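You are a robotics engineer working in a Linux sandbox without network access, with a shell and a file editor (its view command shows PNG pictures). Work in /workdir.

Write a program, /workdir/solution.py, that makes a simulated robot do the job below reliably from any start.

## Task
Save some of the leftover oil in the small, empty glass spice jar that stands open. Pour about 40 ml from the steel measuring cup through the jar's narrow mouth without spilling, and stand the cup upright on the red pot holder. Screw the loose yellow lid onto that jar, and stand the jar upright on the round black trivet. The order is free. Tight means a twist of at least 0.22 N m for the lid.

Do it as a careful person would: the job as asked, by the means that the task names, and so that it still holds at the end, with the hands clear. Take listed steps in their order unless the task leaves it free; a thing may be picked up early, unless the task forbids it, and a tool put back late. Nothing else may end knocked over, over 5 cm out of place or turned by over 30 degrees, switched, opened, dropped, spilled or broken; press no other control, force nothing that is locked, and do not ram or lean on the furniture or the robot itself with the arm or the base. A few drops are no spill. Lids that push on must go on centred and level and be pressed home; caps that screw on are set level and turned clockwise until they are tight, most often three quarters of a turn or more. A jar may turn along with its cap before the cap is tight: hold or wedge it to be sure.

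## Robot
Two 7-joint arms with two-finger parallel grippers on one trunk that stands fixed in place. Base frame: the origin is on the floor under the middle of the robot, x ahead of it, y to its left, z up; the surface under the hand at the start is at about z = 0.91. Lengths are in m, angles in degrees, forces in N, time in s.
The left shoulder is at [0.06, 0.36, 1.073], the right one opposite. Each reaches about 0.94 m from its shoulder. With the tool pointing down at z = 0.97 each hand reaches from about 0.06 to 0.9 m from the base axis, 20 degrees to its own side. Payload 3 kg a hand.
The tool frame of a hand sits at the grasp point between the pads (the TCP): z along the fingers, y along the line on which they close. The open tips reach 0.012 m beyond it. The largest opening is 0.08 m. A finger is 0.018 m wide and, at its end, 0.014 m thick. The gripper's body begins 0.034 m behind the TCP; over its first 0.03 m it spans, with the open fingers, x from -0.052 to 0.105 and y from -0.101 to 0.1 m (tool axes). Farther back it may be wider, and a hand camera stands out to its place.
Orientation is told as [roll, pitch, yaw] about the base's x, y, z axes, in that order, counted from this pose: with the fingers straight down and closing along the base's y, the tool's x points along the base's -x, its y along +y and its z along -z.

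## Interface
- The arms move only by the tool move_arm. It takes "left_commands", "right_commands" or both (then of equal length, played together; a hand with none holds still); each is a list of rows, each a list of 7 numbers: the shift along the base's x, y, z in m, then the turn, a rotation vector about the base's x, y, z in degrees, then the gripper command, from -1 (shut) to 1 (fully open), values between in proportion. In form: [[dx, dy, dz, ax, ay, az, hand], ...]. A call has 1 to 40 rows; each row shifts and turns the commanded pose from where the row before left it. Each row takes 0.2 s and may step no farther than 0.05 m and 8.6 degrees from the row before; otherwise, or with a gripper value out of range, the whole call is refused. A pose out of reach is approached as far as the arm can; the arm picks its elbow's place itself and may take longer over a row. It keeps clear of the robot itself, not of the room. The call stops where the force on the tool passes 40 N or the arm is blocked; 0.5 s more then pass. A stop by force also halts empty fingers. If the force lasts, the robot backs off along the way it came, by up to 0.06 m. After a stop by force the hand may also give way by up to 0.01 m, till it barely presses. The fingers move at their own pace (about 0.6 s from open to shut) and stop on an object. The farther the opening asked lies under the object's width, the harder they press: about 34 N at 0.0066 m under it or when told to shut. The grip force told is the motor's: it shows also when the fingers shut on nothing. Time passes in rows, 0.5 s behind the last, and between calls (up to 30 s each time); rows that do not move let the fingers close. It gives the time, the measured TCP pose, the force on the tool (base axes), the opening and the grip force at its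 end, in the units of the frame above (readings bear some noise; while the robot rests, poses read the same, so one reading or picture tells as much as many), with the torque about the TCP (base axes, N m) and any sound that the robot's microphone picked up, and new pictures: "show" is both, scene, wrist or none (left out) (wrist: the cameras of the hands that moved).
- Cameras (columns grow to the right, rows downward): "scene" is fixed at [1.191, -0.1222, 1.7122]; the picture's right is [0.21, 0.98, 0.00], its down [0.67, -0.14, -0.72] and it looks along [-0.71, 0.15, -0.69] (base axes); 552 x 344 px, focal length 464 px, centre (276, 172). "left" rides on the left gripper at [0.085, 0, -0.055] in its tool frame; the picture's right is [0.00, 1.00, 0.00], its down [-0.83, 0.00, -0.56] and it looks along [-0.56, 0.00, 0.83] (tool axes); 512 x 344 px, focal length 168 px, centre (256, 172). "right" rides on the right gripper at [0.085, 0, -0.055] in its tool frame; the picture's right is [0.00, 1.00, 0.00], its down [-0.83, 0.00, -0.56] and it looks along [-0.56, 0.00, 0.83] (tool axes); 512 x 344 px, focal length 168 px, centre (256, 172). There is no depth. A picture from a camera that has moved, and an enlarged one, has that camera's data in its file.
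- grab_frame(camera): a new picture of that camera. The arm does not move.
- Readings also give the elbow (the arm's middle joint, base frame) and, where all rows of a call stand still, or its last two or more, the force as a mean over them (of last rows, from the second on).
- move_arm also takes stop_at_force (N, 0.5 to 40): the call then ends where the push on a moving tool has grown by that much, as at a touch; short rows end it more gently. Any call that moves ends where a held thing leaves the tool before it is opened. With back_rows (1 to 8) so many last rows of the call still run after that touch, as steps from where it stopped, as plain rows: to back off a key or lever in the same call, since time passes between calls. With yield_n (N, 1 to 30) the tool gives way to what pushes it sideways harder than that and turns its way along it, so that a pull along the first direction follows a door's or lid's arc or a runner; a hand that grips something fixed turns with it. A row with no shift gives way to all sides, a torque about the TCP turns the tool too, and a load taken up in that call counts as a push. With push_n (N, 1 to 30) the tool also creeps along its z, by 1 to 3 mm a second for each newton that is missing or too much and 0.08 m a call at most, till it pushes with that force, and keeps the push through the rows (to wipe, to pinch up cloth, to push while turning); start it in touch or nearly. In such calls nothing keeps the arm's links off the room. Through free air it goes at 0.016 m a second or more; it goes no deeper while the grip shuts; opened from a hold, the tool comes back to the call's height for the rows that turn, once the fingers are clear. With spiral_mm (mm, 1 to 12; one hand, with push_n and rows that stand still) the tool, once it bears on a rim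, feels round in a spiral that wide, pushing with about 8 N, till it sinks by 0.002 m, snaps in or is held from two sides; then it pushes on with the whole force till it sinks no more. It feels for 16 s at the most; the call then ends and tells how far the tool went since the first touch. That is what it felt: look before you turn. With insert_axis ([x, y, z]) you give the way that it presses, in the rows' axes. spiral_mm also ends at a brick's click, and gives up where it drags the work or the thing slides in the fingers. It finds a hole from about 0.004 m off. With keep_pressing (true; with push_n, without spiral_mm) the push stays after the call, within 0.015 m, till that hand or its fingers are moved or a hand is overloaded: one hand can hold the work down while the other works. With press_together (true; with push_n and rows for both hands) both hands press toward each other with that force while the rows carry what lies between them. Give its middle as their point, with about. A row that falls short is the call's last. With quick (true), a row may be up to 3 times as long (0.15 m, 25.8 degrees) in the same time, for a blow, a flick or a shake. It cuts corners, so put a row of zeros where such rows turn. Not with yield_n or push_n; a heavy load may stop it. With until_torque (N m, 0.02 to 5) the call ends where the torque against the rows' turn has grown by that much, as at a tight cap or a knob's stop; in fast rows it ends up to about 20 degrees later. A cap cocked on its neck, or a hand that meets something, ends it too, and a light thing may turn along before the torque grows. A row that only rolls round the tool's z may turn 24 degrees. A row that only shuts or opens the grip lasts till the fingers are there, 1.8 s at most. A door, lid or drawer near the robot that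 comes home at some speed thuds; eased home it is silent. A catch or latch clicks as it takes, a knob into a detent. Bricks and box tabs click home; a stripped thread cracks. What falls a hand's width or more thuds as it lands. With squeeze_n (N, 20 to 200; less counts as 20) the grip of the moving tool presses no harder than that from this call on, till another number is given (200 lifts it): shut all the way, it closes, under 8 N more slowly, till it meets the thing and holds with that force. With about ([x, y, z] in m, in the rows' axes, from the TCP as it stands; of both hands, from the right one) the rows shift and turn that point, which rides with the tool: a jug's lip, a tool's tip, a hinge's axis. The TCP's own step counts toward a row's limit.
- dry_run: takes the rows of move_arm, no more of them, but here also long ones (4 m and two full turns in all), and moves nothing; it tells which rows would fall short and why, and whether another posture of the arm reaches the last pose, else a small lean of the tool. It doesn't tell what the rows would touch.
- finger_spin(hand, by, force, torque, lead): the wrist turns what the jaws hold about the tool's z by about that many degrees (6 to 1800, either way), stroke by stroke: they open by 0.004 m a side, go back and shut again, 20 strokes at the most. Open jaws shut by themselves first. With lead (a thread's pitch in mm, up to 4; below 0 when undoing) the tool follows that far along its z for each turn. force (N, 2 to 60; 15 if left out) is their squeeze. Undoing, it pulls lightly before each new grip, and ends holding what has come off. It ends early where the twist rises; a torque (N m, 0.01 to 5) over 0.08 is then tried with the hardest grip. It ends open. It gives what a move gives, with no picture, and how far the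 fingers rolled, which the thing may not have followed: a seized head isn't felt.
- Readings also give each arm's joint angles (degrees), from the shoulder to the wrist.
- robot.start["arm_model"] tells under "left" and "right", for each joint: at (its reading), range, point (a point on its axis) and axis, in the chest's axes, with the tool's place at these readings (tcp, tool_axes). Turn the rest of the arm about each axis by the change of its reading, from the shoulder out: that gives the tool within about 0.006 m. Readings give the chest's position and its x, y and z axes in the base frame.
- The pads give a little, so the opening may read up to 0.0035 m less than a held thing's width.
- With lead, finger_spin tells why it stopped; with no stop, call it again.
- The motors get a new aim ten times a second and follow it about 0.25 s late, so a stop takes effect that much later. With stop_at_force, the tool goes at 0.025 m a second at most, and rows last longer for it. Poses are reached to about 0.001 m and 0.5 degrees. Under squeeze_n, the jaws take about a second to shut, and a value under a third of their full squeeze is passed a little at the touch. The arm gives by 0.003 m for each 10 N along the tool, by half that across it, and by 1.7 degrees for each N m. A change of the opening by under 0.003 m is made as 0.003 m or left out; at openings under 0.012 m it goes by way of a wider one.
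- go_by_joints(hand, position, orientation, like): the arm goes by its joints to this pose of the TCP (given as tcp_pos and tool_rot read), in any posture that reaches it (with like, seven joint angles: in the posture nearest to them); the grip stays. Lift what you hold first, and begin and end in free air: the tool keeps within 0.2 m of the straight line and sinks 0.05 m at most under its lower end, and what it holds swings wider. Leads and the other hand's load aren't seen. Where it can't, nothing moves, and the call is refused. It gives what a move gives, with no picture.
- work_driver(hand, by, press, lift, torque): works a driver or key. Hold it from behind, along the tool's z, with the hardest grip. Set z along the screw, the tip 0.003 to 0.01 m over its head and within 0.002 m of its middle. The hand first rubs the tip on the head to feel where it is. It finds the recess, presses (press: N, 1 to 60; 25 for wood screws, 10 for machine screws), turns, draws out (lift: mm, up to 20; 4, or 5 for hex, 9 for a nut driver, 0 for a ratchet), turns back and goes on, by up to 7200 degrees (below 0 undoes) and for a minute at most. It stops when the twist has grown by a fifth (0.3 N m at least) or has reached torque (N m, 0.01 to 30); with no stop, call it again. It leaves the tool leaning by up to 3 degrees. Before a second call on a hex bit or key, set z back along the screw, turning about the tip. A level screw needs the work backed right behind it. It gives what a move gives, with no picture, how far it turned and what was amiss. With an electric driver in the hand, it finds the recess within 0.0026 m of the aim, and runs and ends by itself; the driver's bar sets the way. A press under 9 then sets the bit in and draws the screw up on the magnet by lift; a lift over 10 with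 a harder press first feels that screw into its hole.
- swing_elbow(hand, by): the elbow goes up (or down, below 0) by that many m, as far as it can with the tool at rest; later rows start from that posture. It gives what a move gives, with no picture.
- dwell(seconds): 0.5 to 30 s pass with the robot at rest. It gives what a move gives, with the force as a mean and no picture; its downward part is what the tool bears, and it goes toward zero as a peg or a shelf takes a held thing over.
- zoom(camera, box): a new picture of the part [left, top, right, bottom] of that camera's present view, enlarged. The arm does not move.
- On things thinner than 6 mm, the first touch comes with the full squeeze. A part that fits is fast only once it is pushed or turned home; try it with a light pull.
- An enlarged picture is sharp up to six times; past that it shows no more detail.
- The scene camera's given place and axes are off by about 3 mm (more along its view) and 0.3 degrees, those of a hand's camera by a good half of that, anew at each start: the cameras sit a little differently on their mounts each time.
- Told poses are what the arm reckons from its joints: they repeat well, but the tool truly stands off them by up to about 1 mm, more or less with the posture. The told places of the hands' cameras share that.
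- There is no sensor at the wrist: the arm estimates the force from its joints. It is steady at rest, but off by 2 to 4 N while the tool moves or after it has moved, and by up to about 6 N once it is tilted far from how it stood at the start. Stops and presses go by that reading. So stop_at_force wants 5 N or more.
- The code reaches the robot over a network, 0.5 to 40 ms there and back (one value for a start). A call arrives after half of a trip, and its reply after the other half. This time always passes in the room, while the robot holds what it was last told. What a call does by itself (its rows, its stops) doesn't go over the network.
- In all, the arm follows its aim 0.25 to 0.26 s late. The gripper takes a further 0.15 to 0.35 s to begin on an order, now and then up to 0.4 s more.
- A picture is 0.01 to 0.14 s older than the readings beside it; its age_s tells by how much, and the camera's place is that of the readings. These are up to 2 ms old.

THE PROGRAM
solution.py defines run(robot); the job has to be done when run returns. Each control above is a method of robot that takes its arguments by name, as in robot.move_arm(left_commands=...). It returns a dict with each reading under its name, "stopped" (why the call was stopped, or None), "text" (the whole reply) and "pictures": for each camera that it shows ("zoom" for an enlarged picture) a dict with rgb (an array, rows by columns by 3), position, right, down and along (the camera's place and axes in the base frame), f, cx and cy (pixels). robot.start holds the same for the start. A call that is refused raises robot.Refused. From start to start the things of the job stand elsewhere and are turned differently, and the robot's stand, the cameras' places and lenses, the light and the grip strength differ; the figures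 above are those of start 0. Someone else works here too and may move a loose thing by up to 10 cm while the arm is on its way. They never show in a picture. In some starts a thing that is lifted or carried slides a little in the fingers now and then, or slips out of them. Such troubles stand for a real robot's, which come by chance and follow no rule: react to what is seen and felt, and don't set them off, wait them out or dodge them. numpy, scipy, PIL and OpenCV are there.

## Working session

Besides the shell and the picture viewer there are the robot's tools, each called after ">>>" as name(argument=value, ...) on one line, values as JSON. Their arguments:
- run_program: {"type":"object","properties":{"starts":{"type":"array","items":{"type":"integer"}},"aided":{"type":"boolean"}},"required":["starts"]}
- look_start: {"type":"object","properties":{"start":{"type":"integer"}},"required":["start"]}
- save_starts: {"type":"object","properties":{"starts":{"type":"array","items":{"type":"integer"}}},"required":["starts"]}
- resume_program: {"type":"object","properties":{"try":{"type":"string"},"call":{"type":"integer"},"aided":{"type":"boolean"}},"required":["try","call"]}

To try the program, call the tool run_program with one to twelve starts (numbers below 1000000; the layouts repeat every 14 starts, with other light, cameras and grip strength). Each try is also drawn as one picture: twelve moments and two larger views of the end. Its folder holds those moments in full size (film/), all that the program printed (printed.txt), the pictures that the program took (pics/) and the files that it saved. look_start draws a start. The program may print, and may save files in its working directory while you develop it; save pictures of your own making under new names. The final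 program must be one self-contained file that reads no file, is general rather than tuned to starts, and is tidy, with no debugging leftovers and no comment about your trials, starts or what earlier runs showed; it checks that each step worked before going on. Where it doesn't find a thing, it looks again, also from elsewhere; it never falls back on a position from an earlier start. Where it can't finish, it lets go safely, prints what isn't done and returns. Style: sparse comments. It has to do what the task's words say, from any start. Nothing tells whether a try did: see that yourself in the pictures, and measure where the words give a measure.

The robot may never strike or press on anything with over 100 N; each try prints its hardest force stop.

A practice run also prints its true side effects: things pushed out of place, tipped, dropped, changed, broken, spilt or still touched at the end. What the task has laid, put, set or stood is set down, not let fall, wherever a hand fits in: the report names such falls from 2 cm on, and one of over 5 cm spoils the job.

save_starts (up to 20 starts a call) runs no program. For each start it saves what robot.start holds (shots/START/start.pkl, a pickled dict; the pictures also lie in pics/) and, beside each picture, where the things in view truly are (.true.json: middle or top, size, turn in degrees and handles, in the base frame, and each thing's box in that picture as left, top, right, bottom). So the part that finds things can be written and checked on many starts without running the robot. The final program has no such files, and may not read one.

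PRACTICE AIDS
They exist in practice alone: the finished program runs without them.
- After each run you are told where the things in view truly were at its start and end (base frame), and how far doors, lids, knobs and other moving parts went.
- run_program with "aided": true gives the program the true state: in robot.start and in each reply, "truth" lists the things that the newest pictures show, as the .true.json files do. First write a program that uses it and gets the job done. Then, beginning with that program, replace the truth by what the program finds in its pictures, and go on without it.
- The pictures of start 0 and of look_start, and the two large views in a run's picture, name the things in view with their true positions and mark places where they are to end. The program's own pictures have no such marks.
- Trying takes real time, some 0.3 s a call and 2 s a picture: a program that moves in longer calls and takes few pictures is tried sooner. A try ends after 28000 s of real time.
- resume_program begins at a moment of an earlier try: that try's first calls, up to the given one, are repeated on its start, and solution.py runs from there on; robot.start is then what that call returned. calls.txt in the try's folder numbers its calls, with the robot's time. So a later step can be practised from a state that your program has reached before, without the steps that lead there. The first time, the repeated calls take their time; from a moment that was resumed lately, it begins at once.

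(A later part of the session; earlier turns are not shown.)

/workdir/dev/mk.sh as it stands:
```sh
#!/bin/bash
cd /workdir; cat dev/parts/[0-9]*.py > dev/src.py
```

```bash
cd /workdir; cat dev/parts/40_fits.py dev/parts/45_oil.py dev/parts/50_arm.py dev/parts/60_bench.py
```

```text
# ---------------------------------------------------------------- close looks

LEVEL = np.eye(3)[:2]
BEARINGS = np.arange(0, 360, 0.5)
RING = heading(np.arange(0, 360, 4.0))
JAR_SHAPE = np.array([[JAR_R, 0.002], [JAR_R, JAR_SHOULDER_Z], [0.018, 0.075], [0.018, 0.081], [NECK_R, 0.083],
                      [NECK_R, 0.097], [0.016, JAR_TOP_Z]])
LID_SHAPE = np.array([[LID_R, 0.0], [LID_R, 0.015], [0.0187, 0.017], [0.017, LID_Z]])
HANDLE_SHAPE = np.array([[0.045, 0.008], [0.075, 0.0084], [0.095, 0.0094], [0.112, 0.0103], [0.117, 0.0095]])


def search(score, centre, reach, step, axes=LEVEL):
    """The best score on a grid around a centre, and where it is."""
    ticks = np.arange(-round(reach / step), round(reach / step) + 1) * step
    tries = centre + np.stack(np.meshgrid(*[ticks] * len(axes)), -1).reshape(-1, len(axes)) @ axes
    scores = np.nan_to_num(np.concatenate([score(part) for part in np.array_split(tries, len(tries) // 2000 + 1)]))
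    return float(scores.max()), tries[np.argmax(scores)]


def contrast(view, image, points, across):
    return view.sample(points + across, image) - view.sample(points - across, image)


def outline(view, shape, foot, lowest=0.0):
    """Points on the outline of an upright round thing, counted from its foot, and their normals."""
    z = np.union1d(shape[:, 1], np.arange(shape[0, 1], shape[-1, 1], 0.005))
    r = np.interp(z, shape[:, 1], shape[:, 0])
    scale = 1 / (view.position[2] - foot[2] - z)
    centres = (foot - view.position)[:2] * scale[:, None]
    flat = centres[:, None] + (r * scale)[:, None, None] * RING[:, :2]
    covered = (np.linalg.norm(flat[:, :, None] - centres, axis=-1) < r * scale * 0.9995).any(-1)
    level, spoke = np.nonzero(~covered & (z >= lowest)[:, None])
    return r[level, None] * RING[spoke] + z[level, None] * UP, RING[spoke]


def shoulder_band(view, foot):
    """Both edges of the dark band on the near side of the jar's shoulder, and their normals."""
    near = RING[RING @ (view.position - foot) > 0]
    return np.r_[JAR_R * near + JAR_SHOULDER_Z * UP, 0.0197 * near + 0.0724 * UP], np.r_[0.55 * near - 0.83 * UP, -near]


def fit_edges(view, image, edges_at, foot, reach, axes=LEVEL):
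    """Where the image rises most evenly across a thing's edges: how well, from 0 to 1, and the foot."""
    def score(feet):
        steps = [contrast(view, image, feet[:, None] + offsets, width * normals) for offsets, normals in edges]
        return np.mean([known_mean(np.tanh(4 * each.T), 0.4) for each in steps], 0)

    for reach, step, width in ((reach, 1e-3, 1e-3), (2e-3, 4e-4, 7e-4), (6e-4, 1e-4, 5e-4)):
        edges = edges_at(foot)
        quality, foot = search(score, foot, reach, step, axes)
    return quality, foot


def fit_jar(view, foot, reach=0.015):
    return fit_edges(view, view.light, lambda at: [outline(view, JAR_SHAPE, at, 0.058), shoulder_band(view, at)], foot, reach)


def fit_lid(view, foot, reach=0.015, axes=LEVEL):
    return fit_edges(view, -view.yellow, lambda at: [outline(view, LID_SHAPE, at)], foot, reach, axes)


def fit_cup(view, foot, reach=0.015):
    light, rim = view.light, CUP_RIM_R * RING + CUP_RIM_Z * UP

    def score(feet):
        points = feet[:, None] + rim
        edges = [abs(contrast(view, light, points - inset * RING, 7e-4 * RING)) for inset in (0, 0.0012)]
        return known_mean(np.tanh(sum(edges).T / 0.4))

    return search(score, search(score, foot, reach, 1e-3)[1], 1.5e-3, 2.5e-4)


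def handle_scores(view, foot):
    """For each bearing from the cup, how well the handle's sides, root and print are seen there."""
    light = view.light

    def patch(lengths, widths):
        lengths, widths = np.broadcast_arrays(lengths, widths)
        points = np.multiply.outer(lengths, heading(BEARINGS)) + np.multiply.outer(widths, heading(BEARINGS + 90))
        return view.sample(foot + HANDLE_Z * UP + points, light)

    lengths = np.linspace(0.047, 0.116, 36).reshape(9, 4)
    half = np.interp(lengths, *HANDLE_SHAPE.T)
    sides = []
    for s in (-1, 1):
        steps = np.diff([patch(lengths, s * (half + out)).mean(1) for out in (-0.0016, 0, 0.0016)], axis=0)
        sides.append(known_mean(np.tanh(abs(steps).sum(0) / 0.15), 0.3))
    rings = np.arange(0.0415, 0.048, 0.001)[:, None]
    bend, *beside = (np.ptp(patch(rings, off + np.linspace(-0.005, 0.005, 6)).mean(1), axis=0) for off in (0, -0.015, 0.015))
    letters, *blank = (abs(np.diff(patch(np.arange(a, b, 0.0015)[:, None], [-0.002, 0, 0.002]), axis=0)).mean((0, 1))
                       for a, b in ((0.067, 0.098), (0.052, 0.064), (0.102, 0.114)))
    cues = [*sides, np.minimum(*sides), np.tanh((bend - np.minimum(*beside)) / 0.3),
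            np.tanh(np.maximum(letters - np.fmax(*blank), 0) / 0.04)]
    return np.nan_to_num(cues).mean(0)


def fit_held_cup(view, place, frame):
    """Quality, the rim's middle in the tool's frame, and by how much the cup droops."""
    light = view.light
    arc = heading(np.arange(-160, 161, 2.0))

    def score(tries, width):
        axes = Rotation.from_rotvec(np.outer(tries[:, 3] / CUP_GRIP, [0, 1, 0])).as_matrix() @ frame.T
        points = place + (tries[:, None, :3] + CUP_RIM_R * arc) @ axes
        return known_mean(np.tanh(abs(contrast(view, light, points, width * arc @ axes)).T / 0.3))

    best = np.array([CUP_GRIP, 0, CUP_GRIP_Z - CUP_RIM_Z, 0.006])
    for reach, step, free in ((0.014, 5e-4, [0, 3]), (0.0012, 3e-4, [0, 1, 3])):
        best = search(lambda tries: score(tries, 5e-4), best, reach, step, np.eye(4)[free])[1]
    fit = minimize(lambda x: -np.nan_to_num(score(x[None], 3e-4)[0]), best, method="Nelder-Mead",
                   options={"initial_simplex": best + 5e-4 * np.eye(5, 4), "xatol": 2e-5})
    droop = float(np.degrees(fit.x[3] / CUP_GRIP))
    return -fit.fun, turn([0, -1, 0], droop) @ fit.x[:3], droop


# ---------------------------------------------------------------- oil
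# The cup's frame has its origin in the middle of the rim and its z toward the floor.

def wall_radius(depth):
    return np.interp(depth, [0, CUP_DEPTH], [CUP_MOUTH_R, CUP_FLOOR_R])


def oil_below(up, level):
    depths = (np.arange(100) + 0.5) * CUP_DEPTH / 100
    radii = wall_radius(depths)
    cut = np.clip((level - up[2] * depths) / (np.hypot(up[0], up[1]) + 1e-9) / radii, -1, 1)
    return 1e6 * CUP_DEPTH * np.mean(radii ** 2 * (np.pi - np.arccos(cut) + cut * np.sqrt(1 - cut ** 2)))


def oil_kept(tilt):
    up = turn([1, 0, 0], tilt) @ -UP
    return oil_below(up, -CUP_MOUTH_R * up[1] - RUN_OFF)


def tilt_keeping(volume):
    return brentq(lambda tilt: oil_kept(tilt) - np.clip(volume, 0.5, 190), 1, 90)


def fit_cup_oil(view, middle, axes):
    """Quality and volume of the oil in the tilted cup, from its shore line on wall and floor."""
    oily, up = view.oily, axes[2]
    slope = np.hypot(up[0], up[1])
    uphill = up * [1, 1, 0] / slope
    spokes = RING[RING @ uphill < -0.1]
    climbs = up - (spokes @ up)[:, None] * spokes
    chord = np.outer(np.arange(-14, 15) * 0.0025, np.cross(UP, uphill))
    across = np.r_[climbs / np.linalg.norm(climbs, axis=1, keepdims=True), np.tile(uphill, (len(chord), 1))]

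    def score(level):
        depths = (level - CUP_MOUTH_R * spokes @ up) / (up[2] + (CUP_FLOOR_R - CUP_MOUTH_R) / CUP_DEPTH * spokes @ up)
        wall = wall_radius(depths)[:, None] * spokes + depths[:, None] * UP
        floor = chord + (level - up[2] * CUP_DEPTH) / slope * uphill
        inside = np.r_[(depths > 0.001) & (depths < CUP_DEPTH - 0.003), np.linalg.norm(floor, axis=1) < CUP_FLOOR_R - 0.003]
        steps = contrast(view, oily, middle + np.r_[wall, floor + CUP_DEPTH * UP] @ axes.T, 0.0012 * across @ axes.T)
        return -np.nansum(np.tanh(steps[inside] / 0.3)) / (inside.sum() + 15)

    levels = np.arange(up[2] * CUP_DEPTH - slope * CUP_FLOOR_R + 0.008, -0.005, 2e-4)
    scores = np.convolve([score(level) for level in levels], [0.25, 0.5, 0.25], "same")
    return float(scores.max()), oil_below(up, levels[np.argmax(scores)])


def fit_jar_oil(view, foot):
    """Quality and volume of the oil in the jar, from how large its surface looks from above."""
    blue = np.log(view.rgb[..., 2] + 0.05)

    def score(middles):
        return known_mean(np.tanh(contrast(view, blue, middles[:, None] + JAR_BORE_R * RING, 3e-4 * RING).T / 0.5), 0.4)

    fits = [(*search(score, foot + level * UP, 0.002, 2.5e-4), level) for level in np.arange(JAR_FLOOR_Z, 0.054, 5e-4)]
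    quality, _, level = max(fits, key=lambda fit: fit[0])
    return quality, 1e6 * np.pi * JAR_BORE_R ** 2 * (level - JAR_FLOOR_Z)


# ---------------------------------------------------------------- arms

def orientation(yaw, lean=(0, 0, 0)):
    """Fingers down, turned by yaw, then leant by a level rotation vector."""
    return turn(lean, 1) @ turn(UP, yaw) @ FINGERS_DOWN


def lean_toward(direction, degrees):
    """The lean that swings the finger tips toward a level direction."""
    return degrees * heading(direction - 90.0)


def rows_between(poses, grip):
    """Rows through poses; the robot takes them to 0.1 mm and 0.01 degrees, so remainders are carried on."""
    (place, frame), rows = poses[0], []
    for next_place, next_frame in poses[1:]:
        step = np.round(next_place - place, 4)
        swing = np.round(Rotation.from_matrix(next_frame @ frame.T).as_rotvec(degrees=True), 2)
        place, frame = place + step, turn(swing, 1) @ frame
        rows.append([*step.tolist(), *swing.tolist(), grip])
    return rows


def hand_gap(place, yaw, point):
    """How far a point lies outside the plan of the hand's body."""
    x, y = (orientation(yaw).T @ (above(point, 0) - above(place, 0)))[:2]
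    return float(np.hypot(max(0, -0.052 - x, x - 0.105), max(0, abs(y) - 0.101)))


class Arm:
    def __init__(self, robot, side, readings):
        self.robot, self.side, self.readings = robot, side, readings
        self.sign = 1 if side == "left" else -1
        self.grip = 1.0
        self.mount = CAMERA_PLACE
        self.white = (160.0, 160.0, 160.0)

    def read(self, name):
        return np.array(self.readings[f"{self.side}_{name}"])

    @property
    def place(self):
        return self.read("tcp_pos")

    @property
    def frame(self):
        return Rotation.from_euler("xyz", self.read("tool_rot"), degrees=True).as_matrix() @ FINGERS_DOWN

    @property
    def lean(self):
        along = self.frame[:, 2]
        return lean_toward(bearing(along), np.degrees(np.arccos(np.clip(-along[2], -1, 1))))

    @property
    def yaw(self):
        """Counted through whole turns, as the last joint stands."""
        twist = bearing(-(turn(self.lean, -1) @ self.frame)[:, 0])
        rough = self.outward(self.place) + self.sign * self.read("joint angles")[6]
        return rough + wrap(twist - rough)

    def outward(self, place):
        return bearing(place[:2] - SHOULDER[self.side])

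    def middle_yaw(self, place):
        return self.outward(place) - 45 * self.sign

    def easy_yaw(self, place):
        return float(np.clip(self.yaw, self.middle_yaw(place) - 115, self.middle_yaw(place) + 115))

    def reach(self, place):
        return apart(place, SHOULDER[self.side])

    def call(self, control, **arguments):
        try:
            reply = getattr(self.robot, control)(**arguments)
        except self.robot.Refused as refusal:
            raise Trouble(f"{control} was refused: {refusal}") from refusal
        self.readings.update(reply)
        return reply

    def play(self, rows, **options):
        for first in range(0, len(rows), 40):
            reply = self.call("move_arm", **{f"{self.side}_commands": rows[first:first + 40]}, **options)
            if reply["stopped"]:
                break
        return reply

    def route(self, goals, step, swing):
        """Poses from here through goals of (place, yaw, lean), no more than a step and a swing apart."""
        now = (self.place, self.yaw, self.lean)
        poses = [(self.place, self.frame)]
        for goal in goals:
            change = [np.asarray(b, float) - a for a, b in zip(now, goal)]
            turning = np.hypot(change[1], np.linalg.norm(change[2]))
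            count = int(max(1, np.ceil(np.linalg.norm(change[0]) / step), np.ceil(turning / swing)))
            for share in np.arange(1, count + 1) / count:
                place, yaw, lean = (a + share * d for a, d in zip(now, change))
                poses.append((place, orientation(yaw, lean)))
            now = [np.asarray(b, float) for b in goal]
        return poses

    def follow(self, poses):
        """Ease into the first of the poses, then go through them."""
        place, frame = poses[0]
        swing = Rotation.from_matrix(frame @ self.frame.T).as_rotvec(degrees=True)
        lead_in = [(self.place + share * (place - self.place), turn(swing, share) @ self.frame) for share in np.arange(4) / 4]
        return self.play(rows_between(lead_in + poses, self.grip))

    def go(self, place=None, yaw=None, lean=(0, 0, 0), step=0.035, swing=7.0, **options):
        goal = (self.place if place is None else place, self.yaw if yaw is None else yaw, lean)
        return self.play(rows_between(self.route([goal], step, swing), self.grip), **options)

    def move(self, place=None, yaw=None, lean=(0, 0, 0), **options):
        """A move through free air that has to arrive."""
        place, yaw = self.place if place is None else place, self.yaw if yaw is None else yaw
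        for _ in range(3):
            if self.go(place, yaw, lean, **options)["stopped"]:
                break
            if np.linalg.norm(self.place - place) < 0.002:
                return
        if np.linalg.norm(self.place - place) > 0.006 or abs(self.yaw - yaw) > 3:
            raise Trouble(f"the {self.side} hand did not get where it should")

    def rise(self, height, **options):
        if self.place[2] < TABLE + height - 0.005:
            self.move(above(self.place, height), lean=self.lean, **options)

    def swing(self, place, yaw):
        """Go high up by the joints; on a straight way the shoulder may flip over and run into its stop."""
        outward = self.outward(place)
        posture = [-self.sign * outward, 0, 0, 100, 0, 85, self.sign * (yaw - outward)]
        self.rise(SWING_HEIGHT)
        with suppress(Trouble):
            self.call("go_by_joints", hand=self.side, position=above(place, max(SWING_HEIGHT, place[2] - TABLE)).tolist(),
                      orientation=[0, 0, float(wrap(yaw))], like=[float(angle) for angle in posture])

    def travel(self, place, yaw, lean=(0, 0, 0), **options):
        """Up, across and down, over everything on the counter."""
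        if self.grip > 0 and (apart(self.place, place) > 0.2 or abs(self.read("joint angles")[2]) > 60):
            self.swing(place, yaw)
        self.rise(CLEAR_HEIGHT, **options)
        if place[2] < TABLE + CLEAR_HEIGHT:
            self.move(above(place, CLEAR_HEIGHT), yaw, lean, **options)
        self.move(place, yaw, lean, **options)

    def park(self):
        place = np.array([0.33, 0.52 * self.sign, 1.3])
        if np.linalg.norm(self.place - place) > 0.02:
            self.travel(place, self.easy_yaw(place))

    def hover(self, point, height, nadir=False):
        """Stand over a point with the fingers or, for nadir, with the camera."""
        yaw = self.outward(point) - 160 * self.sign if nadir and self.reach(point) > 0.6 else self.easy_yaw(point)
        place = point + height * UP + nadir * CAMERA_PLACE[0] * heading(yaw)
        self.travel(place - max(0, self.reach(place) - 0.7) * heading(self.outward(place)), yaw)

    def lower(self, z, force=7):
        """Down to z or to a touch; True if nothing was touched."""
        return not self.shift((z - self.place[2]) * UP, step=0.005, stop_at_force=force)["stopped"]

    def roll(self, degrees, step, **options):
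        count = int(np.ceil(abs(degrees) / step))
        return self.play([[0, 0, 0, 0, 0, float(degrees / count), self.grip]] * count, **options)

    def shift(self, by, step=0.01, **options):
        count = int(max(1, np.ceil(np.linalg.norm(by) / step)))
        poses = [(place, FINGERS_DOWN) for place in np.linspace(np.zeros(3), by, count + 1)]
        return self.play(rows_between(poses, self.grip), **options)

    def open_to(self, opening):
        """A hold is eased first, since a thing may cling to an opening finger."""
        eased = [float(self.read("width")) + 0.006] if self.grip < 0 < opening else []
        for width in (*eased, opening):
            self.grip = float(np.clip(width / 0.04 - 1, -1, 1))
            self.shift(np.zeros(3))

    def release(self):
        self.open_to(0.08)
        if self.place[2] < TABLE + CLEAR_HEIGHT:
            self.shift(-0.05 * self.frame[:, 2])

    def holds(self, width):
        return self.grip < 0 and abs(float(self.read("width")) - width) < 0.003

    def view_of(self, picture):
        axes = np.array([picture["right"], picture["down"], picture["along"]])
        return View(picture, self.place + axes.T @ CAMERA_AXES @ self.mount, self.white)

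    def picture(self, camera):
        return self.call("grab_frame", camera=camera)["pictures"][camera]

    def look(self, point=None, radius=None):
        """A picture; given a point, enlarged to show that radius around it."""
        self.call("dwell", seconds=0.5)
        if point is None:
            return self.view_of(self.picture(self.side))
        seen = CAMERA_AXES @ (self.frame.T @ (point - self.place) - self.mount)
        corners = seen + radius * heading(np.arange(0, 360, 30.0)) @ self.frame @ CAMERA_AXES.T
        lens = self.robot.start["pictures"][self.side]
        size = np.array(lens["rgb"].shape[1::-1])
        uv = [lens["cx"], lens["cy"]] + lens["f"] * corners[:, :2] / np.maximum(corners[:, 2:], 0.01)
        half = np.clip(np.ptp(uv, axis=0) / 2, size / 12, size / 2)
        middle = np.clip((uv.min(0) + uv.max(0)) / 2, half, size - half)
        box = np.clip([*(middle - half), *(middle + half)], 0, [*size, *size])
        return self.view_of(self.call("zoom", camera=self.side, box=box.tolist())["pictures"]["zoom"])

    def calibrate(self):
        self.call("dwell", seconds=0.5)
        picture = self.picture(self.side)
        self.mount = CAMERA_PLACE + camera_offset(picture, float(self.read("width")))
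        self.white = counter_colour(picture)
        return self.view_of(picture).hide_hand()




# ---------------------------------------------------------------- finding things

OVERLOOKS = [(0.45, 0.2, 0), (0.52, -0.02, 0), (0.5, 0.3, 40), (0.6, 0.12, -60)]
CLOSE_LOOKS = {  # fit, least quality, the hand's height, the height and radius to be shown
    "jar": (fit_jar, 0.45, 0.2, 0.08, 0.05), "cup": (fit_cup, 0.65, 0.24, CUP_RIM_Z, 0.14),
    "lid": (fit_lid, 0.45, 0.2, LID_Z, 0.05), "cap": (fit_lid, 0.45, 0.17, LID_Z, 0.05)}


class Bench:
    """Both arms, and the foot of each thing where it was seen last. The cap is the lid on the jar."""

    def __init__(self, robot):
        readings = dict(robot.start)
        self.left, self.right = Arm(robot, "left", readings), Arm(robot, "right", readings)
        self.where = {}
        self.handle_votes = np.zeros(len(BEARINGS))

    @property
    def handle(self):
        return float(BEARINGS[np.argmax(self.handle_votes)])

    def note_cup(self, view, foot):
        """Glare can hide the handle in one view, so views count together while the cup stays put."""
        kept = 0.7 if apart(foot, self.where["cup"]) < 0.004 else 0
        self.handle_votes = kept * self.handle_votes + handle_scores(view, foot)
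        self.where["cup"] = foot

    def foot(self, name, xy):
        height = CAP_Z if name == "cap" else 0
        for support, top in (("pad", PAD_Z), ("trivet", TRIVET_Z)):
            if name in CLOSE_LOOKS and apart(xy, self.where[support]) < 0.085:
                height += top
        return above(xy, height)

    def overlook(self, arm, x, y, yaw):
        arm.travel(np.array([x, y * arm.sign, 1.3]), yaw * arm.sign)

    def survey(self):
        for arm in (self.left, self.right):
            self.overlook(arm, *OVERLOOKS[0])
        views = [self.left.calibrate(), self.right.calibrate()]
        for name in ("pad", "trivet", "cup", "jar", "lid"):
            self.where[name] = above(candidates(name, views)[0][1], 0)

    def guesses(self, arm, name):
        last = self.where[name]
        yield last
        yield self.foot(name, candidates(name, [arm.look().hide_hand()], near=last)[0][1])
        for pair in (OVERLOOKS[:2], OVERLOOKS[2:]):
            views = []
            for spot in pair:
                self.overlook(arm, *spot)
                views.append(arm.look().hide_hand())
            found = candidates(name, views, near=last if name == "cap" else None)  # other jars have such a cap too
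            yield from (self.foot(name, xy) for score, xy in found if score > 0)

    def inspect(self, arm, name, guess):
        """A close look at where a thing should be; its foot, or None."""
        if name not in CLOSE_LOOKS:
            arm.hover(guess, 0.26)
            score, xy = candidates(name, [arm.look().hide_hand()], near=guess)[0]
            return above(xy, 0) if score > 0.3 else None
        fit, least, hand_height, height, radius = CLOSE_LOOKS[name]
        for _ in range(2):
            arm.hover(guess, hand_height, nadir=name != "cup")
            view = arm.look(guess + height * UP, radius)
            quality, foot = fit(view, guess, 0.04)
            if quality > least and apart(foot, guess) < 0.015:
                break
            guess = self.foot(name, foot)
        if quality < least:
            return None
        if name == "cup":
            self.note_cup(view, foot)
        return foot

    def find(self, arm, name):
        (self.right if arm is self.left else self.left).park()
        for guess in self.guesses(arm, name):
            foot = self.inspect(arm, name, guess)
            if foot is not None:
                self.where[name] = foot
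                return foot
        raise Trouble(f"the {name} was not found")
```

```bash
cd /workdir; cat dev/parts/70_job.py
```

```text
# ---------------------------------------------------------------- the job

def require(condition, trouble):
    if not condition:
        raise Trouble(trouble)


class Job(Bench):
    def __init__(self, robot):
        super().__init__(robot)
        self.in_jar = 0.0
        self.capped = False
        self.rim, self.droop = None, 0.0
        self.tilt, self.pour_yaw = 0.0, 0.0

    # ---- room for the work

    def cup_grip(self):
        return self.where["cup"] + CUP_GRIP * heading(self.handle) + CUP_GRIP_Z * UP

    def low_things(self):
        """Discs of (middle, radius, height) for what is in the jar's way."""
        cup = [(self.where["cup"] + along * heading(self.handle), radius, CUP_RIM_Z + PAD_Z)
               for along, radius in ((0, CUP_RIM_R), (0.06, 0.015), (0.085, 0.015), (0.11, 0.018))]
        return cup + [(self.where["trivet"], TRIVET_R, TRIVET_Z), (self.where["pad"], PAD_R, PAD_Z),
                      (self.where["lid"], LID_R, LID_Z)]

    def suits_jar(self, spot, margin=0.0):
        """Whether all that is left to do can be done with the jar there."""
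        reach = self.right.reach(spot) + margin
        pourable = reach < 0.69 or (reach < 0.84 and spot[0] - margin > 0.62)
        clear_of_cup = hand_gap(self.cup_grip(), self.handle, spot) > JAR_R + 0.012 + margin
        return (self.left.reach(spot) + margin < 0.745 and apart(spot, self.where["lid"]) > 0.086 + margin
                and (self.in_jar > LEAST_PORTION or (pourable and clear_of_cup)))

    def free_spot(self):
        """A good place for the jar, by a short and low way, and how high it has to be lifted for it."""
        middles, radii, heights = map(np.array, zip(*self.low_things()))
        choices = []
        for xy in np.mgrid[0.51:0.72:0.01, -0.15:0.26:0.01].reshape(2, -1).T:
            way = np.linspace(self.where["jar"], above(xy, 0), 40)
            gaps = np.linalg.norm((way[:, None] - middles)[..., :2], axis=-1) - radii - JAR_R
            if gaps[-1].min() > 0.03 and self.suits_jar(way[-1], 0.025):
                lift = 0.006 + heights[gaps.min(0) < 0.012].max(initial=0)
                choices.append((apart(way[0], xy) + 6 * lift, way[-1], lift))
        require(choices, "there is no room for the jar")
        return min(choices, key=lambda choice: choice[0])[1:]

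    def take_jar(self):
        arm, foot = self.left, self.where["jar"]
        outward = arm.outward(foot)
        slant = np.clip((arm.reach(foot) - 0.72) * 220, 0, 40)
        yaw, lean = outward - 180 if slant else arm.easy_yaw(foot), lean_toward(outward, slant)
        back = -orientation(yaw, lean)[:, 2]
        arm.travel(foot + NECK_GRIP_Z * UP + 0.09 * back, yaw, lean)
        for distance in (0.04, 0.0):
            quality, foot = fit_jar(arm.look(foot + 0.085 * UP, 0.05), foot)
            require(quality > 0.45, "the jar is not where it was")
            reply = arm.go(foot + NECK_GRIP_Z * UP + distance * back, yaw, lean, step=0.005, stop_at_force=7)
            require(not reply["stopped"], "the hand met something on its way to the jar")
        arm.open_to(0)
        require(arm.holds(NECK_WIDTH), "the jar was not gripped")

    def make_room(self):
        """Move the jar, if it stands badly for the work."""
        arm = self.left
        if self.suits_jar(self.where["jar"]):
            return
        self.find(arm, "jar")
        spot, lift = self.free_spot()
        self.take_jar()
        arm.shift((TABLE + NECK_GRIP_Z + lift - arm.place[2]) * UP, step=0.003)
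        if arm.holds(NECK_WIDTH):
            arm.go(spot + (NECK_GRIP_Z + lift) * UP, lean=arm.lean, step=0.008, stop_at_force=10)
        self.where["jar"] = above(arm.place, 0)
        arm.lower(TABLE + NECK_GRIP_Z - 0.004, force=5)
        arm.release()
        require(self.suits_jar(self.find(arm, "jar")), "the jar stands badly for the work")

    # ---- cup and oil

    def take_cup(self):
        arm = self.right
        self.left.park()
        arm.open_to(0.05)
        middle = arm.middle_yaw(self.cup_grip())
        yaw = middle + wrap(self.handle - middle)
        arm.travel(above(self.cup_grip(), CLEAR_HEIGHT), yaw)
        for height in (0.036, 0.0):
            view = arm.look(self.cup_grip(), 0.12)
            quality, foot = fit_cup(view, self.where["cup"], 0.03)
            require(quality > 0.65, "the cup is not where it was")
            self.note_cup(view, foot)
            require(abs(wrap(self.handle - yaw)) < 20 and self.suits_jar(self.where["jar"]), "the cup has moved")
            yaw += wrap(self.handle - yaw)
            arm.move(above(self.cup_grip(), arm.place[2] - TABLE), yaw)
            require(arm.lower(self.cup_grip()[2] + height), "the hand met something on its way to the cup")
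        quality, foot = fit_cup(arm.look(), self.where["cup"], 0.01)
        require(quality > 0.6 and apart(foot, self.where["cup"]) < 0.005, "the cup has moved")
        arm.open_to(0)
        require(arm.holds(HANDLE_WIDTH), "the cup's handle was not gripped")
        self.rim, self.droop = arm.frame.T @ (foot + CUP_RIM_Z * UP - arm.place), 0.0
        arm.move(above(arm.place, CLEAR_HEIGHT), **GENTLY)
        self.see_held_cup()

    def see_held_cup(self):
        arm = self.right
        view = arm.look()
        require(arm.holds(HANDLE_WIDTH), "the cup slipped out of the hand")
        quality, rim, droop = fit_held_cup(view, arm.place, arm.frame)
        require(quality > 0.55, "the cup does not sit well in the hand")
        self.rim, self.droop = rim, droop
        return view

    def pour_pose(self, tilt):
        """The tool's pose that tilts the cup sideways with its lip just over the jar's mouth."""
        ahead = self.pour_yaw + 90
        frame = orientation(self.pour_yaw, lean_toward(ahead, tilt)) @ turn([0, 1, 0], self.droop)
        gap = min(0.065, 0.005 + 0.014 / np.tan(np.radians(max(tilt, 1))))
        lip = self.where["jar"] + (JAR_TOP_Z + gap) * UP + 0.0045 * heading(ahead) + 0.001 * heading(self.pour_yaw)
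        return lip - frame @ (self.rim - [0, CUP_MOUTH_R + 0.001, 0]), frame

    def tip(self, tilt, pace):
        tilts = np.linspace(self.tilt, tilt, int(np.ceil(abs(tilt - self.tilt) / pace)) + 1)
        reply = self.right.follow([self.pour_pose(each) for each in tilts])
        self.tilt = tilt
        require(not reply["stopped"] and np.linalg.norm(self.right.place - self.pour_pose(tilt)[0]) < 0.004,
                "the cup could not be held over the jar")

    def watch_pour(self):
        """Correct the aim; the oil in the cup, or None if it cannot be made out."""
        arm = self.right
        view = self.see_held_cup()
        middle, axes = arm.place + arm.frame @ self.rim, arm.frame @ turn([0, -1, 0], self.droop)
        quality, volume = fit_cup_oil(view, middle, axes)
        if self.tilt > 30:
            seen, foot = fit_jar(view.hide(middle + (CUP_RIM_R + 0.002) * RING @ axes.T), self.where["jar"])
            require(seen > 0.5, "the jar is not under the cup")
            self.where["jar"] = foot
        return volume if quality > 0.22 else None

    def pour(self):
        """Measure the oil while it nears the lip, then tilt slowly to where the right rest stays in the cup."""
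        arm, jar, before = self.right, self.where["jar"], self.in_jar
        self.tilt, self.pour_yaw = 0.0, arm.outward(jar) + (-30 if arm.reach(jar) < 0.69 else 180)
        arm.travel(self.pour_pose(0)[0], arm.easy_yaw(jar), **GENTLY)
        arm.move(yaw=self.pour_yaw, **GENTLY)
        self.see_held_cup()
        try:
            volumes, brim = [], 46.0
            while self.tilt < brim - 0.5:
                self.tip(min(max(self.tilt + 7, 11), brim), 1.5)
                volume = self.watch_pour()
                if volume is not None:
                    volumes.append(volume)
                    brim = tilt_keeping(np.median(volumes[-3:])) - 3
            require(volumes, "no oil was seen in the cup")
            full = np.median(volumes[-3:])
            last = tilt_keeping(full - (PORTION - before))
            for tilt in np.linspace(self.tilt, last, int(np.ceil((last - self.tilt) / 1.8)) + 1)[1:]:
                self.in_jar = before + max(0, full - oil_kept(tilt))
                self.tip(tilt, 0.05)
                self.watch_pour()
            arm.call("dwell", seconds=3)
        finally:
            self.level_cup()

    def level_cup(self):
        arm = self.right
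        reached = min(self.tilt, float(np.linalg.norm(arm.lean)))
        arm.follow([self.pour_pose(tilt) for tilt in np.r_[np.arange(reached, 0, -1.0), 0]])

    def gauge_jar(self):
        arm = self.left
        foot = self.find(arm, "jar")
        require(arm.lower(foot[2] + 0.1), "the hand met something beside the jar")
        quality, volume = fit_jar_oil(arm.look(foot + 0.05 * UP, 0.03), foot)
        if quality > 0.5 and volume < self.in_jar - 5:
            self.in_jar = volume

    def see_pad_from_afar(self):
        """The cup hides the pot holder from the hand that carries it."""
        view = View(self.right.picture("scene"), white=self.right.white)
        score, xy = candidates("pad", [view], near=self.where["pad"])[0]
        if score > 0.55 and apart(xy, self.where["pad"]) > 0.03:
            self.where["pad"] = above(xy, 0)
            return False
        return True

    def put_cup_down(self):
        arm = self.right
        for _ in range(3):
            yaw = 75.0
            lean = lean_toward(yaw + 180, self.droop)
            place = self.where["pad"] + (PAD_Z + CUP_RIM_Z) * UP - orientation(yaw, lean) @ self.rim
            arm.travel(above(place, CLEAR_HEIGHT), yaw, lean, **GENTLY)
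            if self.see_pad_from_afar():
                break
        self.where["cup"] = self.foot("cup", self.where["pad"])
        self.handle_votes[:] = 0
        arm.go(place + 0.025 * UP, yaw, lean, step=0.005, stop_at_force=6)
        with suppress(Trouble):
            self.see_held_cup()
        lean = lean_toward(yaw + 180, self.droop)
        place = self.where["cup"] + CUP_RIM_Z * UP - orientation(yaw, lean) @ self.rim
        arm.go(place - 0.001 * UP, yaw, lean, step=0.003, swing=1.5, stop_at_force=6)
        arm.release()

    def fill_jar(self):
        if self.in_jar < LEAST_PORTION:
            self.find(self.left, "jar")
            self.find(self.right, "cup")
            self.make_room()
            self.take_cup()
            self.pour()
            self.put_cup_down()
        self.gauge_jar()
        require(self.in_jar > LEAST_PORTION, "there is too little oil in the jar")

    def cup_is_on_pad(self):
        pad = self.find(self.right, "pad")
        return apart(self.find(self.right, "cup"), pad) < 0.035

    def stand_cup(self):
        if not self.cup_is_on_pad():
            self.make_room()
            self.take_cup()
            self.put_cup_down()
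            require(self.cup_is_on_pad(), "the cup is not on the pot holder")

    # ---- lid and jar

    def take_lid(self, name):
        arm, foot = self.left, self.where[name]
        yaws = arm.middle_yaw(foot) + np.arange(-155, 156, 5.0)
        room = [min(hand_gap(foot, yaw, self.where["jar"]), 0.07) for yaw in yaws]
        yaw = yaws[np.argmax(room - 1e-5 * abs(yaws - arm.easy_yaw(foot)))]
        arm.travel(foot + (LID_GRIP_Z + 0.1) * UP, yaw)
        for height in (0.035, 0.0):
            quality, foot = fit_lid(arm.look(foot + LID_Z * UP, 0.05), foot)
            require(quality > 0.45, "the lid is not where it was")
            self.where[name] = foot
            arm.move(above(foot, arm.place[2] - TABLE))
            require(arm.lower(foot[2] + LID_GRIP_Z + height), "the hand met something on its way to the lid")
        arm.open_to(0)
        require(arm.holds(LID_WIDTH), "the lid was not gripped")

    def see_held_lid(self):
        """The foot of the lid, in the tool's frame."""
        arm = self.left
        foot = arm.place - LID_GRIP_Z * UP
        view = arm.look(foot + LID_Z / 2 * UP, 0.04)
        require(arm.holds(LID_WIDTH), "the lid slipped out of the hand")
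        quality, foot = fit_lid(view, foot, 0.01, axes=arm.frame.T[[0, 2]])
        require(quality > 0.45, "the lid does not sit well in the hand")
        return arm.frame.T @ (foot - arm.place)

    def set_lid_on(self):
        """The fit is close, so the lid is tilted, hooked against the neck with its low edge, and then levelled."""
        arm, jar = self.left, self.where["jar"]
        yaw = arm.outward(jar) + 65
        arm.travel(jar + (JAR_TOP_Z + 0.025 + LID_GRIP_Z) * UP, yaw)
        held = self.see_held_lid()
        view = arm.look(jar + 0.08 * UP, 0.05)
        view.hide(arm.place + arm.frame @ held + (LID_R + 0.002) * RING + np.array([-0.001, LID_Z])[:, None, None] * UP)
        quality, jar = fit_jar(view, jar)
        require(quality > 0.4, "the jar is not under the lid")
        self.where["jar"] = jar

        def pose(outside, depth, tilt):
            lean = lean_toward(yaw + 180, tilt)
            edge = jar + (NECK_R + outside) * heading(yaw) + (JAR_TOP_Z - depth) * UP
            return edge - orientation(yaw, lean) @ (held - [NECK_R + 0.0004, 0, 0]), yaw, lean

        arm.move(*pose(0.004, -0.004, 15))
        for stage in ((0.004, 0.0033, 15), (-0.002, 0.0033, 15), (-0.002, 0.0033, 0), (0, 0.006, 0)):
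            if arm.go(*pose(*stage), step=0.001, swing=1.5, stop_at_force=7)["stopped"]:
                arm.shift(0.02 * UP)
                raise Trouble("the lid does not go over the jar's neck")
        seat = jar[2] + CAP_Z + held[2]
        require(not arm.lower(seat - 0.004, force=5) and arm.place[2] < seat + 0.005, "the lid does not seat")

    def start_thread(self):
        """Pressed down, the jar stays put while the lid is turned on far enough to carry it."""
        arm = self.left
        arm.play([[0, 0, 0, 0, 0, 0, arm.grip]] * 5, push_n=10)
        loose = arm.place[2]
        for _ in range(3):
            arm.roll(-240, 8, push_n=10)
            if arm.place[2] < loose - 0.001:
                self.capped = True
                self.where["cap"] = above(arm.place, self.where["jar"][2] - TABLE + CAP_Z)
                return
            arm.open_to(0.055)
            arm.roll(240, 16)
            arm.open_to(0)
        raise Trouble("the lid does not take the thread")

    def twist(self):
        return (self.left.read("torque")[2] - self.right.read("torque")[2]) / 2

    def tighten(self):
        """The right hand holds the jar's body from the side, below the left hand."""
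        left, right = self.left, self.right
        first_yaw = VICE_YAW - 90
        left.travel(VICE, first_yaw, **GENTLY)
        body = left.place + left.frame @ self.see_held_lid() + (BODY_GRIP_Z - CAP_Z) * UP
        along, level = heading(VICE_YAW), lean_toward(VICE_YAW, 90)
        way = [(body - 0.3 * along + 0.14 * UP, VICE_YAW, np.zeros(3)), (body - 0.16 * along + 0.05 * UP, VICE_YAW, level),
               (body - 0.06 * along, VICE_YAW, level)]
        right.travel(*way[0])
        try:
            for goal in way[1:]:
                right.move(*goal)
            require(not right.go(body, VICE_YAW, level, step=0.005, stop_at_force=8)["stopped"], "the hand met the jar")
            for _ in range(3):
                right.open_to(0)
                require(right.holds(BODY_WIDTH), "the jar's body was not gripped")
                if self.turn_until_tight(32):
                    return
                right.open_to(0.08)
                left.roll(first_yaw - left.yaw, 8)
            raise Trouble("the lid does not get tight")
        finally:
            right.open_to(0.08)
            for goal in way[::-1]:
                right.go(*goal)

    def turn_until_tight(self, steps):
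        """A light grip slips at about twice the twist needed; the readings are rough, so their excess is summed."""
        slack, excess = self.twist(), 0.0
        for _ in range(steps):
            self.left.roll(-6, 2, squeeze_n=20)
            excess = max(0, excess + self.twist() - slack - TWIST)
            if excess > 2:
                break
        self.left.shift(np.zeros(3), squeeze_n=200)
        require(self.left.holds(LID_WIDTH), "the lid slipped out of the hand")
        return excess > 2

    def cap_jar(self):
        if self.capped:
            self.find(self.left, "cap")
            self.take_lid("cap")
        else:
            self.find(self.left, "jar")
            self.find(self.left, "lid")
            self.make_room()
            self.take_lid("lid")
            self.set_lid_on()
            self.start_thread()
        self.tighten()

    def jar_is_on_trivet(self):
        trivet = self.find(self.left, "trivet")
        return apart(self.find(self.left, "cap"), trivet) < 0.045

    def stand_jar(self):
        arm = self.left
        if not arm.holds(LID_WIDTH):
            if self.jar_is_on_trivet():
                return
            self.take_lid("cap")
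        trivet = self.find(arm, "trivet")
        spot = trivet - np.clip(arm.reach(trivet) - 0.73, 0, 0.035) * heading(arm.outward(trivet))
        arm.travel(spot + (TRIVET_Z + CAP_Z + LID_GRIP_Z + 0.03) * UP, arm.yaw, **GENTLY)
        score, xy = candidates("trivet", [arm.look().hide_hand()], near=trivet)[0]
        require(score > 0.3 and apart(xy, trivet) < 0.015, "the trivet has moved")
        rest = TABLE + TRIVET_Z + CAP_Z + self.see_held_lid()[2]
        require(not arm.lower(rest - 0.005, force=5), "the trivet is not under the jar")
        self.where["cap"] = above(arm.place, TRIVET_Z + CAP_Z)
        arm.release()
        require(self.jar_is_on_trivet(), "the jar is not on the trivet")

    # ---- trouble

    def put_lid_back(self):
        """Set down what the left hand holds by the lid, where it was taken from."""
        arm = self.left
        foot = self.where["cap" if self.capped else "lid"]
        arm.travel(foot + (LID_GRIP_Z + 0.02) * UP, arm.easy_yaw(foot), **GENTLY)
        arm.lower(foot[2] + LID_GRIP_Z - 0.005, force=5)

    def let_go(self):
        if self.right.holds(HANDLE_WIDTH):
            self.put_cup_down()
        if self.left.holds(LID_WIDTH):
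            self.put_lid_back()
        for arm in (self.right, self.left):
            arm.release()
            arm.park()

    def attempt(self, step):
        for _ in range(5):
            try:
                step()
                return True
            except Trouble as trouble:
                print(f"Trying again: {trouble}.")
                self.let_go()
        return False


def run(robot):
    job = Job(robot)
    steps = [("looking over the counter", job.survey), ("pouring the oil", job.fill_jar),
             ("standing the cup on the pot holder", job.stand_cup), ("screwing the lid on", job.cap_jar),
             ("standing the jar on the trivet", job.stand_jar)]
    try:
        while steps and job.attempt(steps[0][1]):
            del steps[0]
        job.let_go()
    except Trouble as trouble:
        print(f"Stopped: {trouble}.")
    print("Not done: " + ", ".join(name for name, _ in steps) + "." if steps else "Done.")
```

```bash
cd /workdir; cat dev/debug.py dev/dbg.sh dev/lg.sh dev/jumps.py; ls runs | tail -20
```

```text
# ================= development hooks
import pickle as _pickle, time as _time
from PIL import Image as _Image
_logf = open('log.txt', 'w')
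np.set_printoptions(precision=4, suppress=True, linewidth=200)
def log(*a): print(*a, file=_logf, flush=True)
_count = [0]
def keep(view, name, **extra):
    _count[0] += 1
    white = getattr(view, '_white', 160.0)
    d = dict(rgb=np.uint8(np.clip(np.nan_to_num(view.rgb) * white + .5, 0, 255)), white=white, right=view.axes[0], down=view.axes[1], along=view.axes[2],
             position=view.position, f=view.f, cx=view.centre[0], cy=view.centre[1], **extra)
    _pickle.dump(d, open(f'{_count[0]:03d}_{name}.pkl', 'wb'))
_vi = View.__init__
def _vinit(self, picture, position=None, white=(160.0, 160.0, 160.0)):
    _vi(self, picture, position, white); self._white = np.float32(white)
View.__init__ = _vinit
def true_now(readings):
    T = {}
    for t in readings.get('truth', []):
        if 'centre' not in t: continue
        n = {'measuring cup': 'cup', 'paprika jar': 'jar', 'pot holder': 'pad'}.get(t['name'], t['name'])
        if n == 'lid' and t['centre'][1] < -0.3: continue
        if n in ('cup', 'jar', 'pad', 'lid', 'trivet'): T[n] = t
    return T
import inspect as _inspect
_look = Arm.look
_ARM = {}
def _look_kept(self, point=None, radius=None):
    v = _look(self, point, radius); _ARM[self.side] = self
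    name = _inspect.stack()[1].function
    keep(v, f'{self.side[0]}_{name}', point=point, place=self.place, frame=self.frame, mount=self.mount, yaw=self.yaw, truth=true_now(self.readings))
    log(f'[{_count[0]:03d}] t={self.readings["time"]:.0f} look {self.side} {name} at', self.place, f'yaw {self.yaw:.0f} q', np.int32(self.read('joint angles')), 'elb', self.read('elbow').round(2), {k: t['centre'] + [t['yaw'], t['tilt']] for k, t in true_now(self.readings).items() if k in ('cup', 'jar', 'lid')})
    return v
Arm.look = _look_kept
def _logged(f):
    def g(*a, **k):
        r = f(*a, **k); log('     ', f.__name__, [x for x in a if isinstance(x, (str, float, int))], '->', r); return r
    return g
CLOSE_LOOKS = {k: (_logged(v[0]), *v[1:]) for k, v in CLOSE_LOOKS.items()}
for _n in [n for n in globals() if n.startswith('fit_') and n != 'fit_edges'] + ['candidates']: globals()[_n] = _logged(globals()[_n])
_call = Arm.call
def _call_logged(self, control, **k):
    r = _call(self, control, **k)
    extra = [l for l in r['text'].split('\n') if any(w in l.lower() for w in ('sound', 'heard', 'thud', 'click', 'crack', 'short', 'left the', 'slid'))]
    if r['stopped'] or extra: log('   !!', self.side, control, r['stopped'], extra, self.place, self.read('width'))
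    return r
Arm.call = _call_logged
def _traced(cls, n):
    f = getattr(cls, n)
    def g(self, *a, **k):
        log('>>', n, [x for x in a if isinstance(x, (str, float, int))]); r = f(self, *a, **k)
        if r is not None: log('<<', n, r)
        return r
    setattr(cls, n, g)
for _n in ('find', 'free_spot', 'take_jar', 'make_room', 'take_cup', 'tip', 'pour', 'gauge_jar', 'put_cup_down', 'see_pad_from_afar', 'stand_cup', 'take_lid', 'see_held_lid',
           'set_lid_on', 'start_thread', 'tighten', 'turn_until_tight', 'stand_jar', 'let_go', 'put_lid_back'):
    if hasattr(Job, _n): _traced(Job, _n)
_ti = Trouble.__init__
def _tinit(self, *a):
    log('TROUBLE', *a); _ti(self, *a)
Trouble.__init__ = _tinit
def _motion(n):
    f = getattr(Arm, n)
    def g(self, *a, **k):
        r = f(self, *a, **k)
        log('       .', self.side, n, [round(float(x), 4) for x in a], k, 'at', self.place, f'yaw {self.yaw:.1f} w {float(self.read("width")):.4f} g {float(self.read("gripper_force"))} F', self.read('contact_force'),
            'Tz', self.readings['left_torque'][2], self.readings['right_torque'][2], f't={self.readings["time"]:.0f}')
        return r
    setattr(Arm, n, g)
for _n in ('roll', 'lower', 'open_to'): _motion(_n)
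_swing = Arm.swing
def _swing_logged(self, place, yaw):
    q = np.int32(self.read('joint angles')); _swing(self, place, yaw)
    log('       ~ swing', self.side, q, '->', np.int32(self.read('joint angles')), self.place, f'yaw {self.yaw:.0f} want {yaw:.0f} t={self.readings["time"]:.0f}')
Arm.swing = _swing_logged
_gauge = Job.gauge_jar
def _gauge_logged(self):
    log('IN_JAR by cup', self.in_jar); _gauge(self)
Job.gauge_jar = _gauge_logged
def resumed(robot):
    robot.start['pictures'] = {s: robot.grab_frame(camera=s)['pictures'][s] for s in ('left', 'right')}
    return Job(robot)
#!/bin/bash
cd /workdir; bash dev/mk.sh; cat dev/src.py dev/debug.py $1 > solution.py; python -c "import ast;ast.parse(open('solution.py').read())"
#!/bin/bash
# compact log
sed -E "s/np.float64//g; s/array//g; s/stopped in row ([0-9]+) \([a-z]+ hand\): (.{40})[^[]*/row \1 \2 /; s/([0-9]\.[0-9]{4})[0-9]+/\1/g; s/ +/ /g" /workdir/runs/$1/log.txt
import sys,re,ast,numpy as np
for d in sys.argv[1:]:
    last={}; out=[]
    for l in open(d+'/log.txt'):
        m=re.match(r'\[(\d+)\] t=(\d+) look (\w+) (\w+) at .* (\{.*\})',l)
        if not m: continue
        T=ast.literal_eval(m.group(5))
        for k,v in T.items():
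            v=np.array(v)
            if k in last and v[2]<0.985 and last[k][2]<0.985 and np.hypot(*(v-last[k])[:2])>0.004 and not (k=='cup' and v[2]>0.96):
                out.append(f'{k}@{m.group(1)}:{m.group(4)} {last[k][:2]}->{v[:2]}')
            last[k]=v
    print(d,out)
020_start3
021_start3
022_start0
023_start1
023_start10
023_start11
023_start12
023_start13
023_start2
023_start4
023_start5
023_start6
023_start7
023_start8
023_start9
024_start10
024_start12
025_start10
026_start2
027_start2
```

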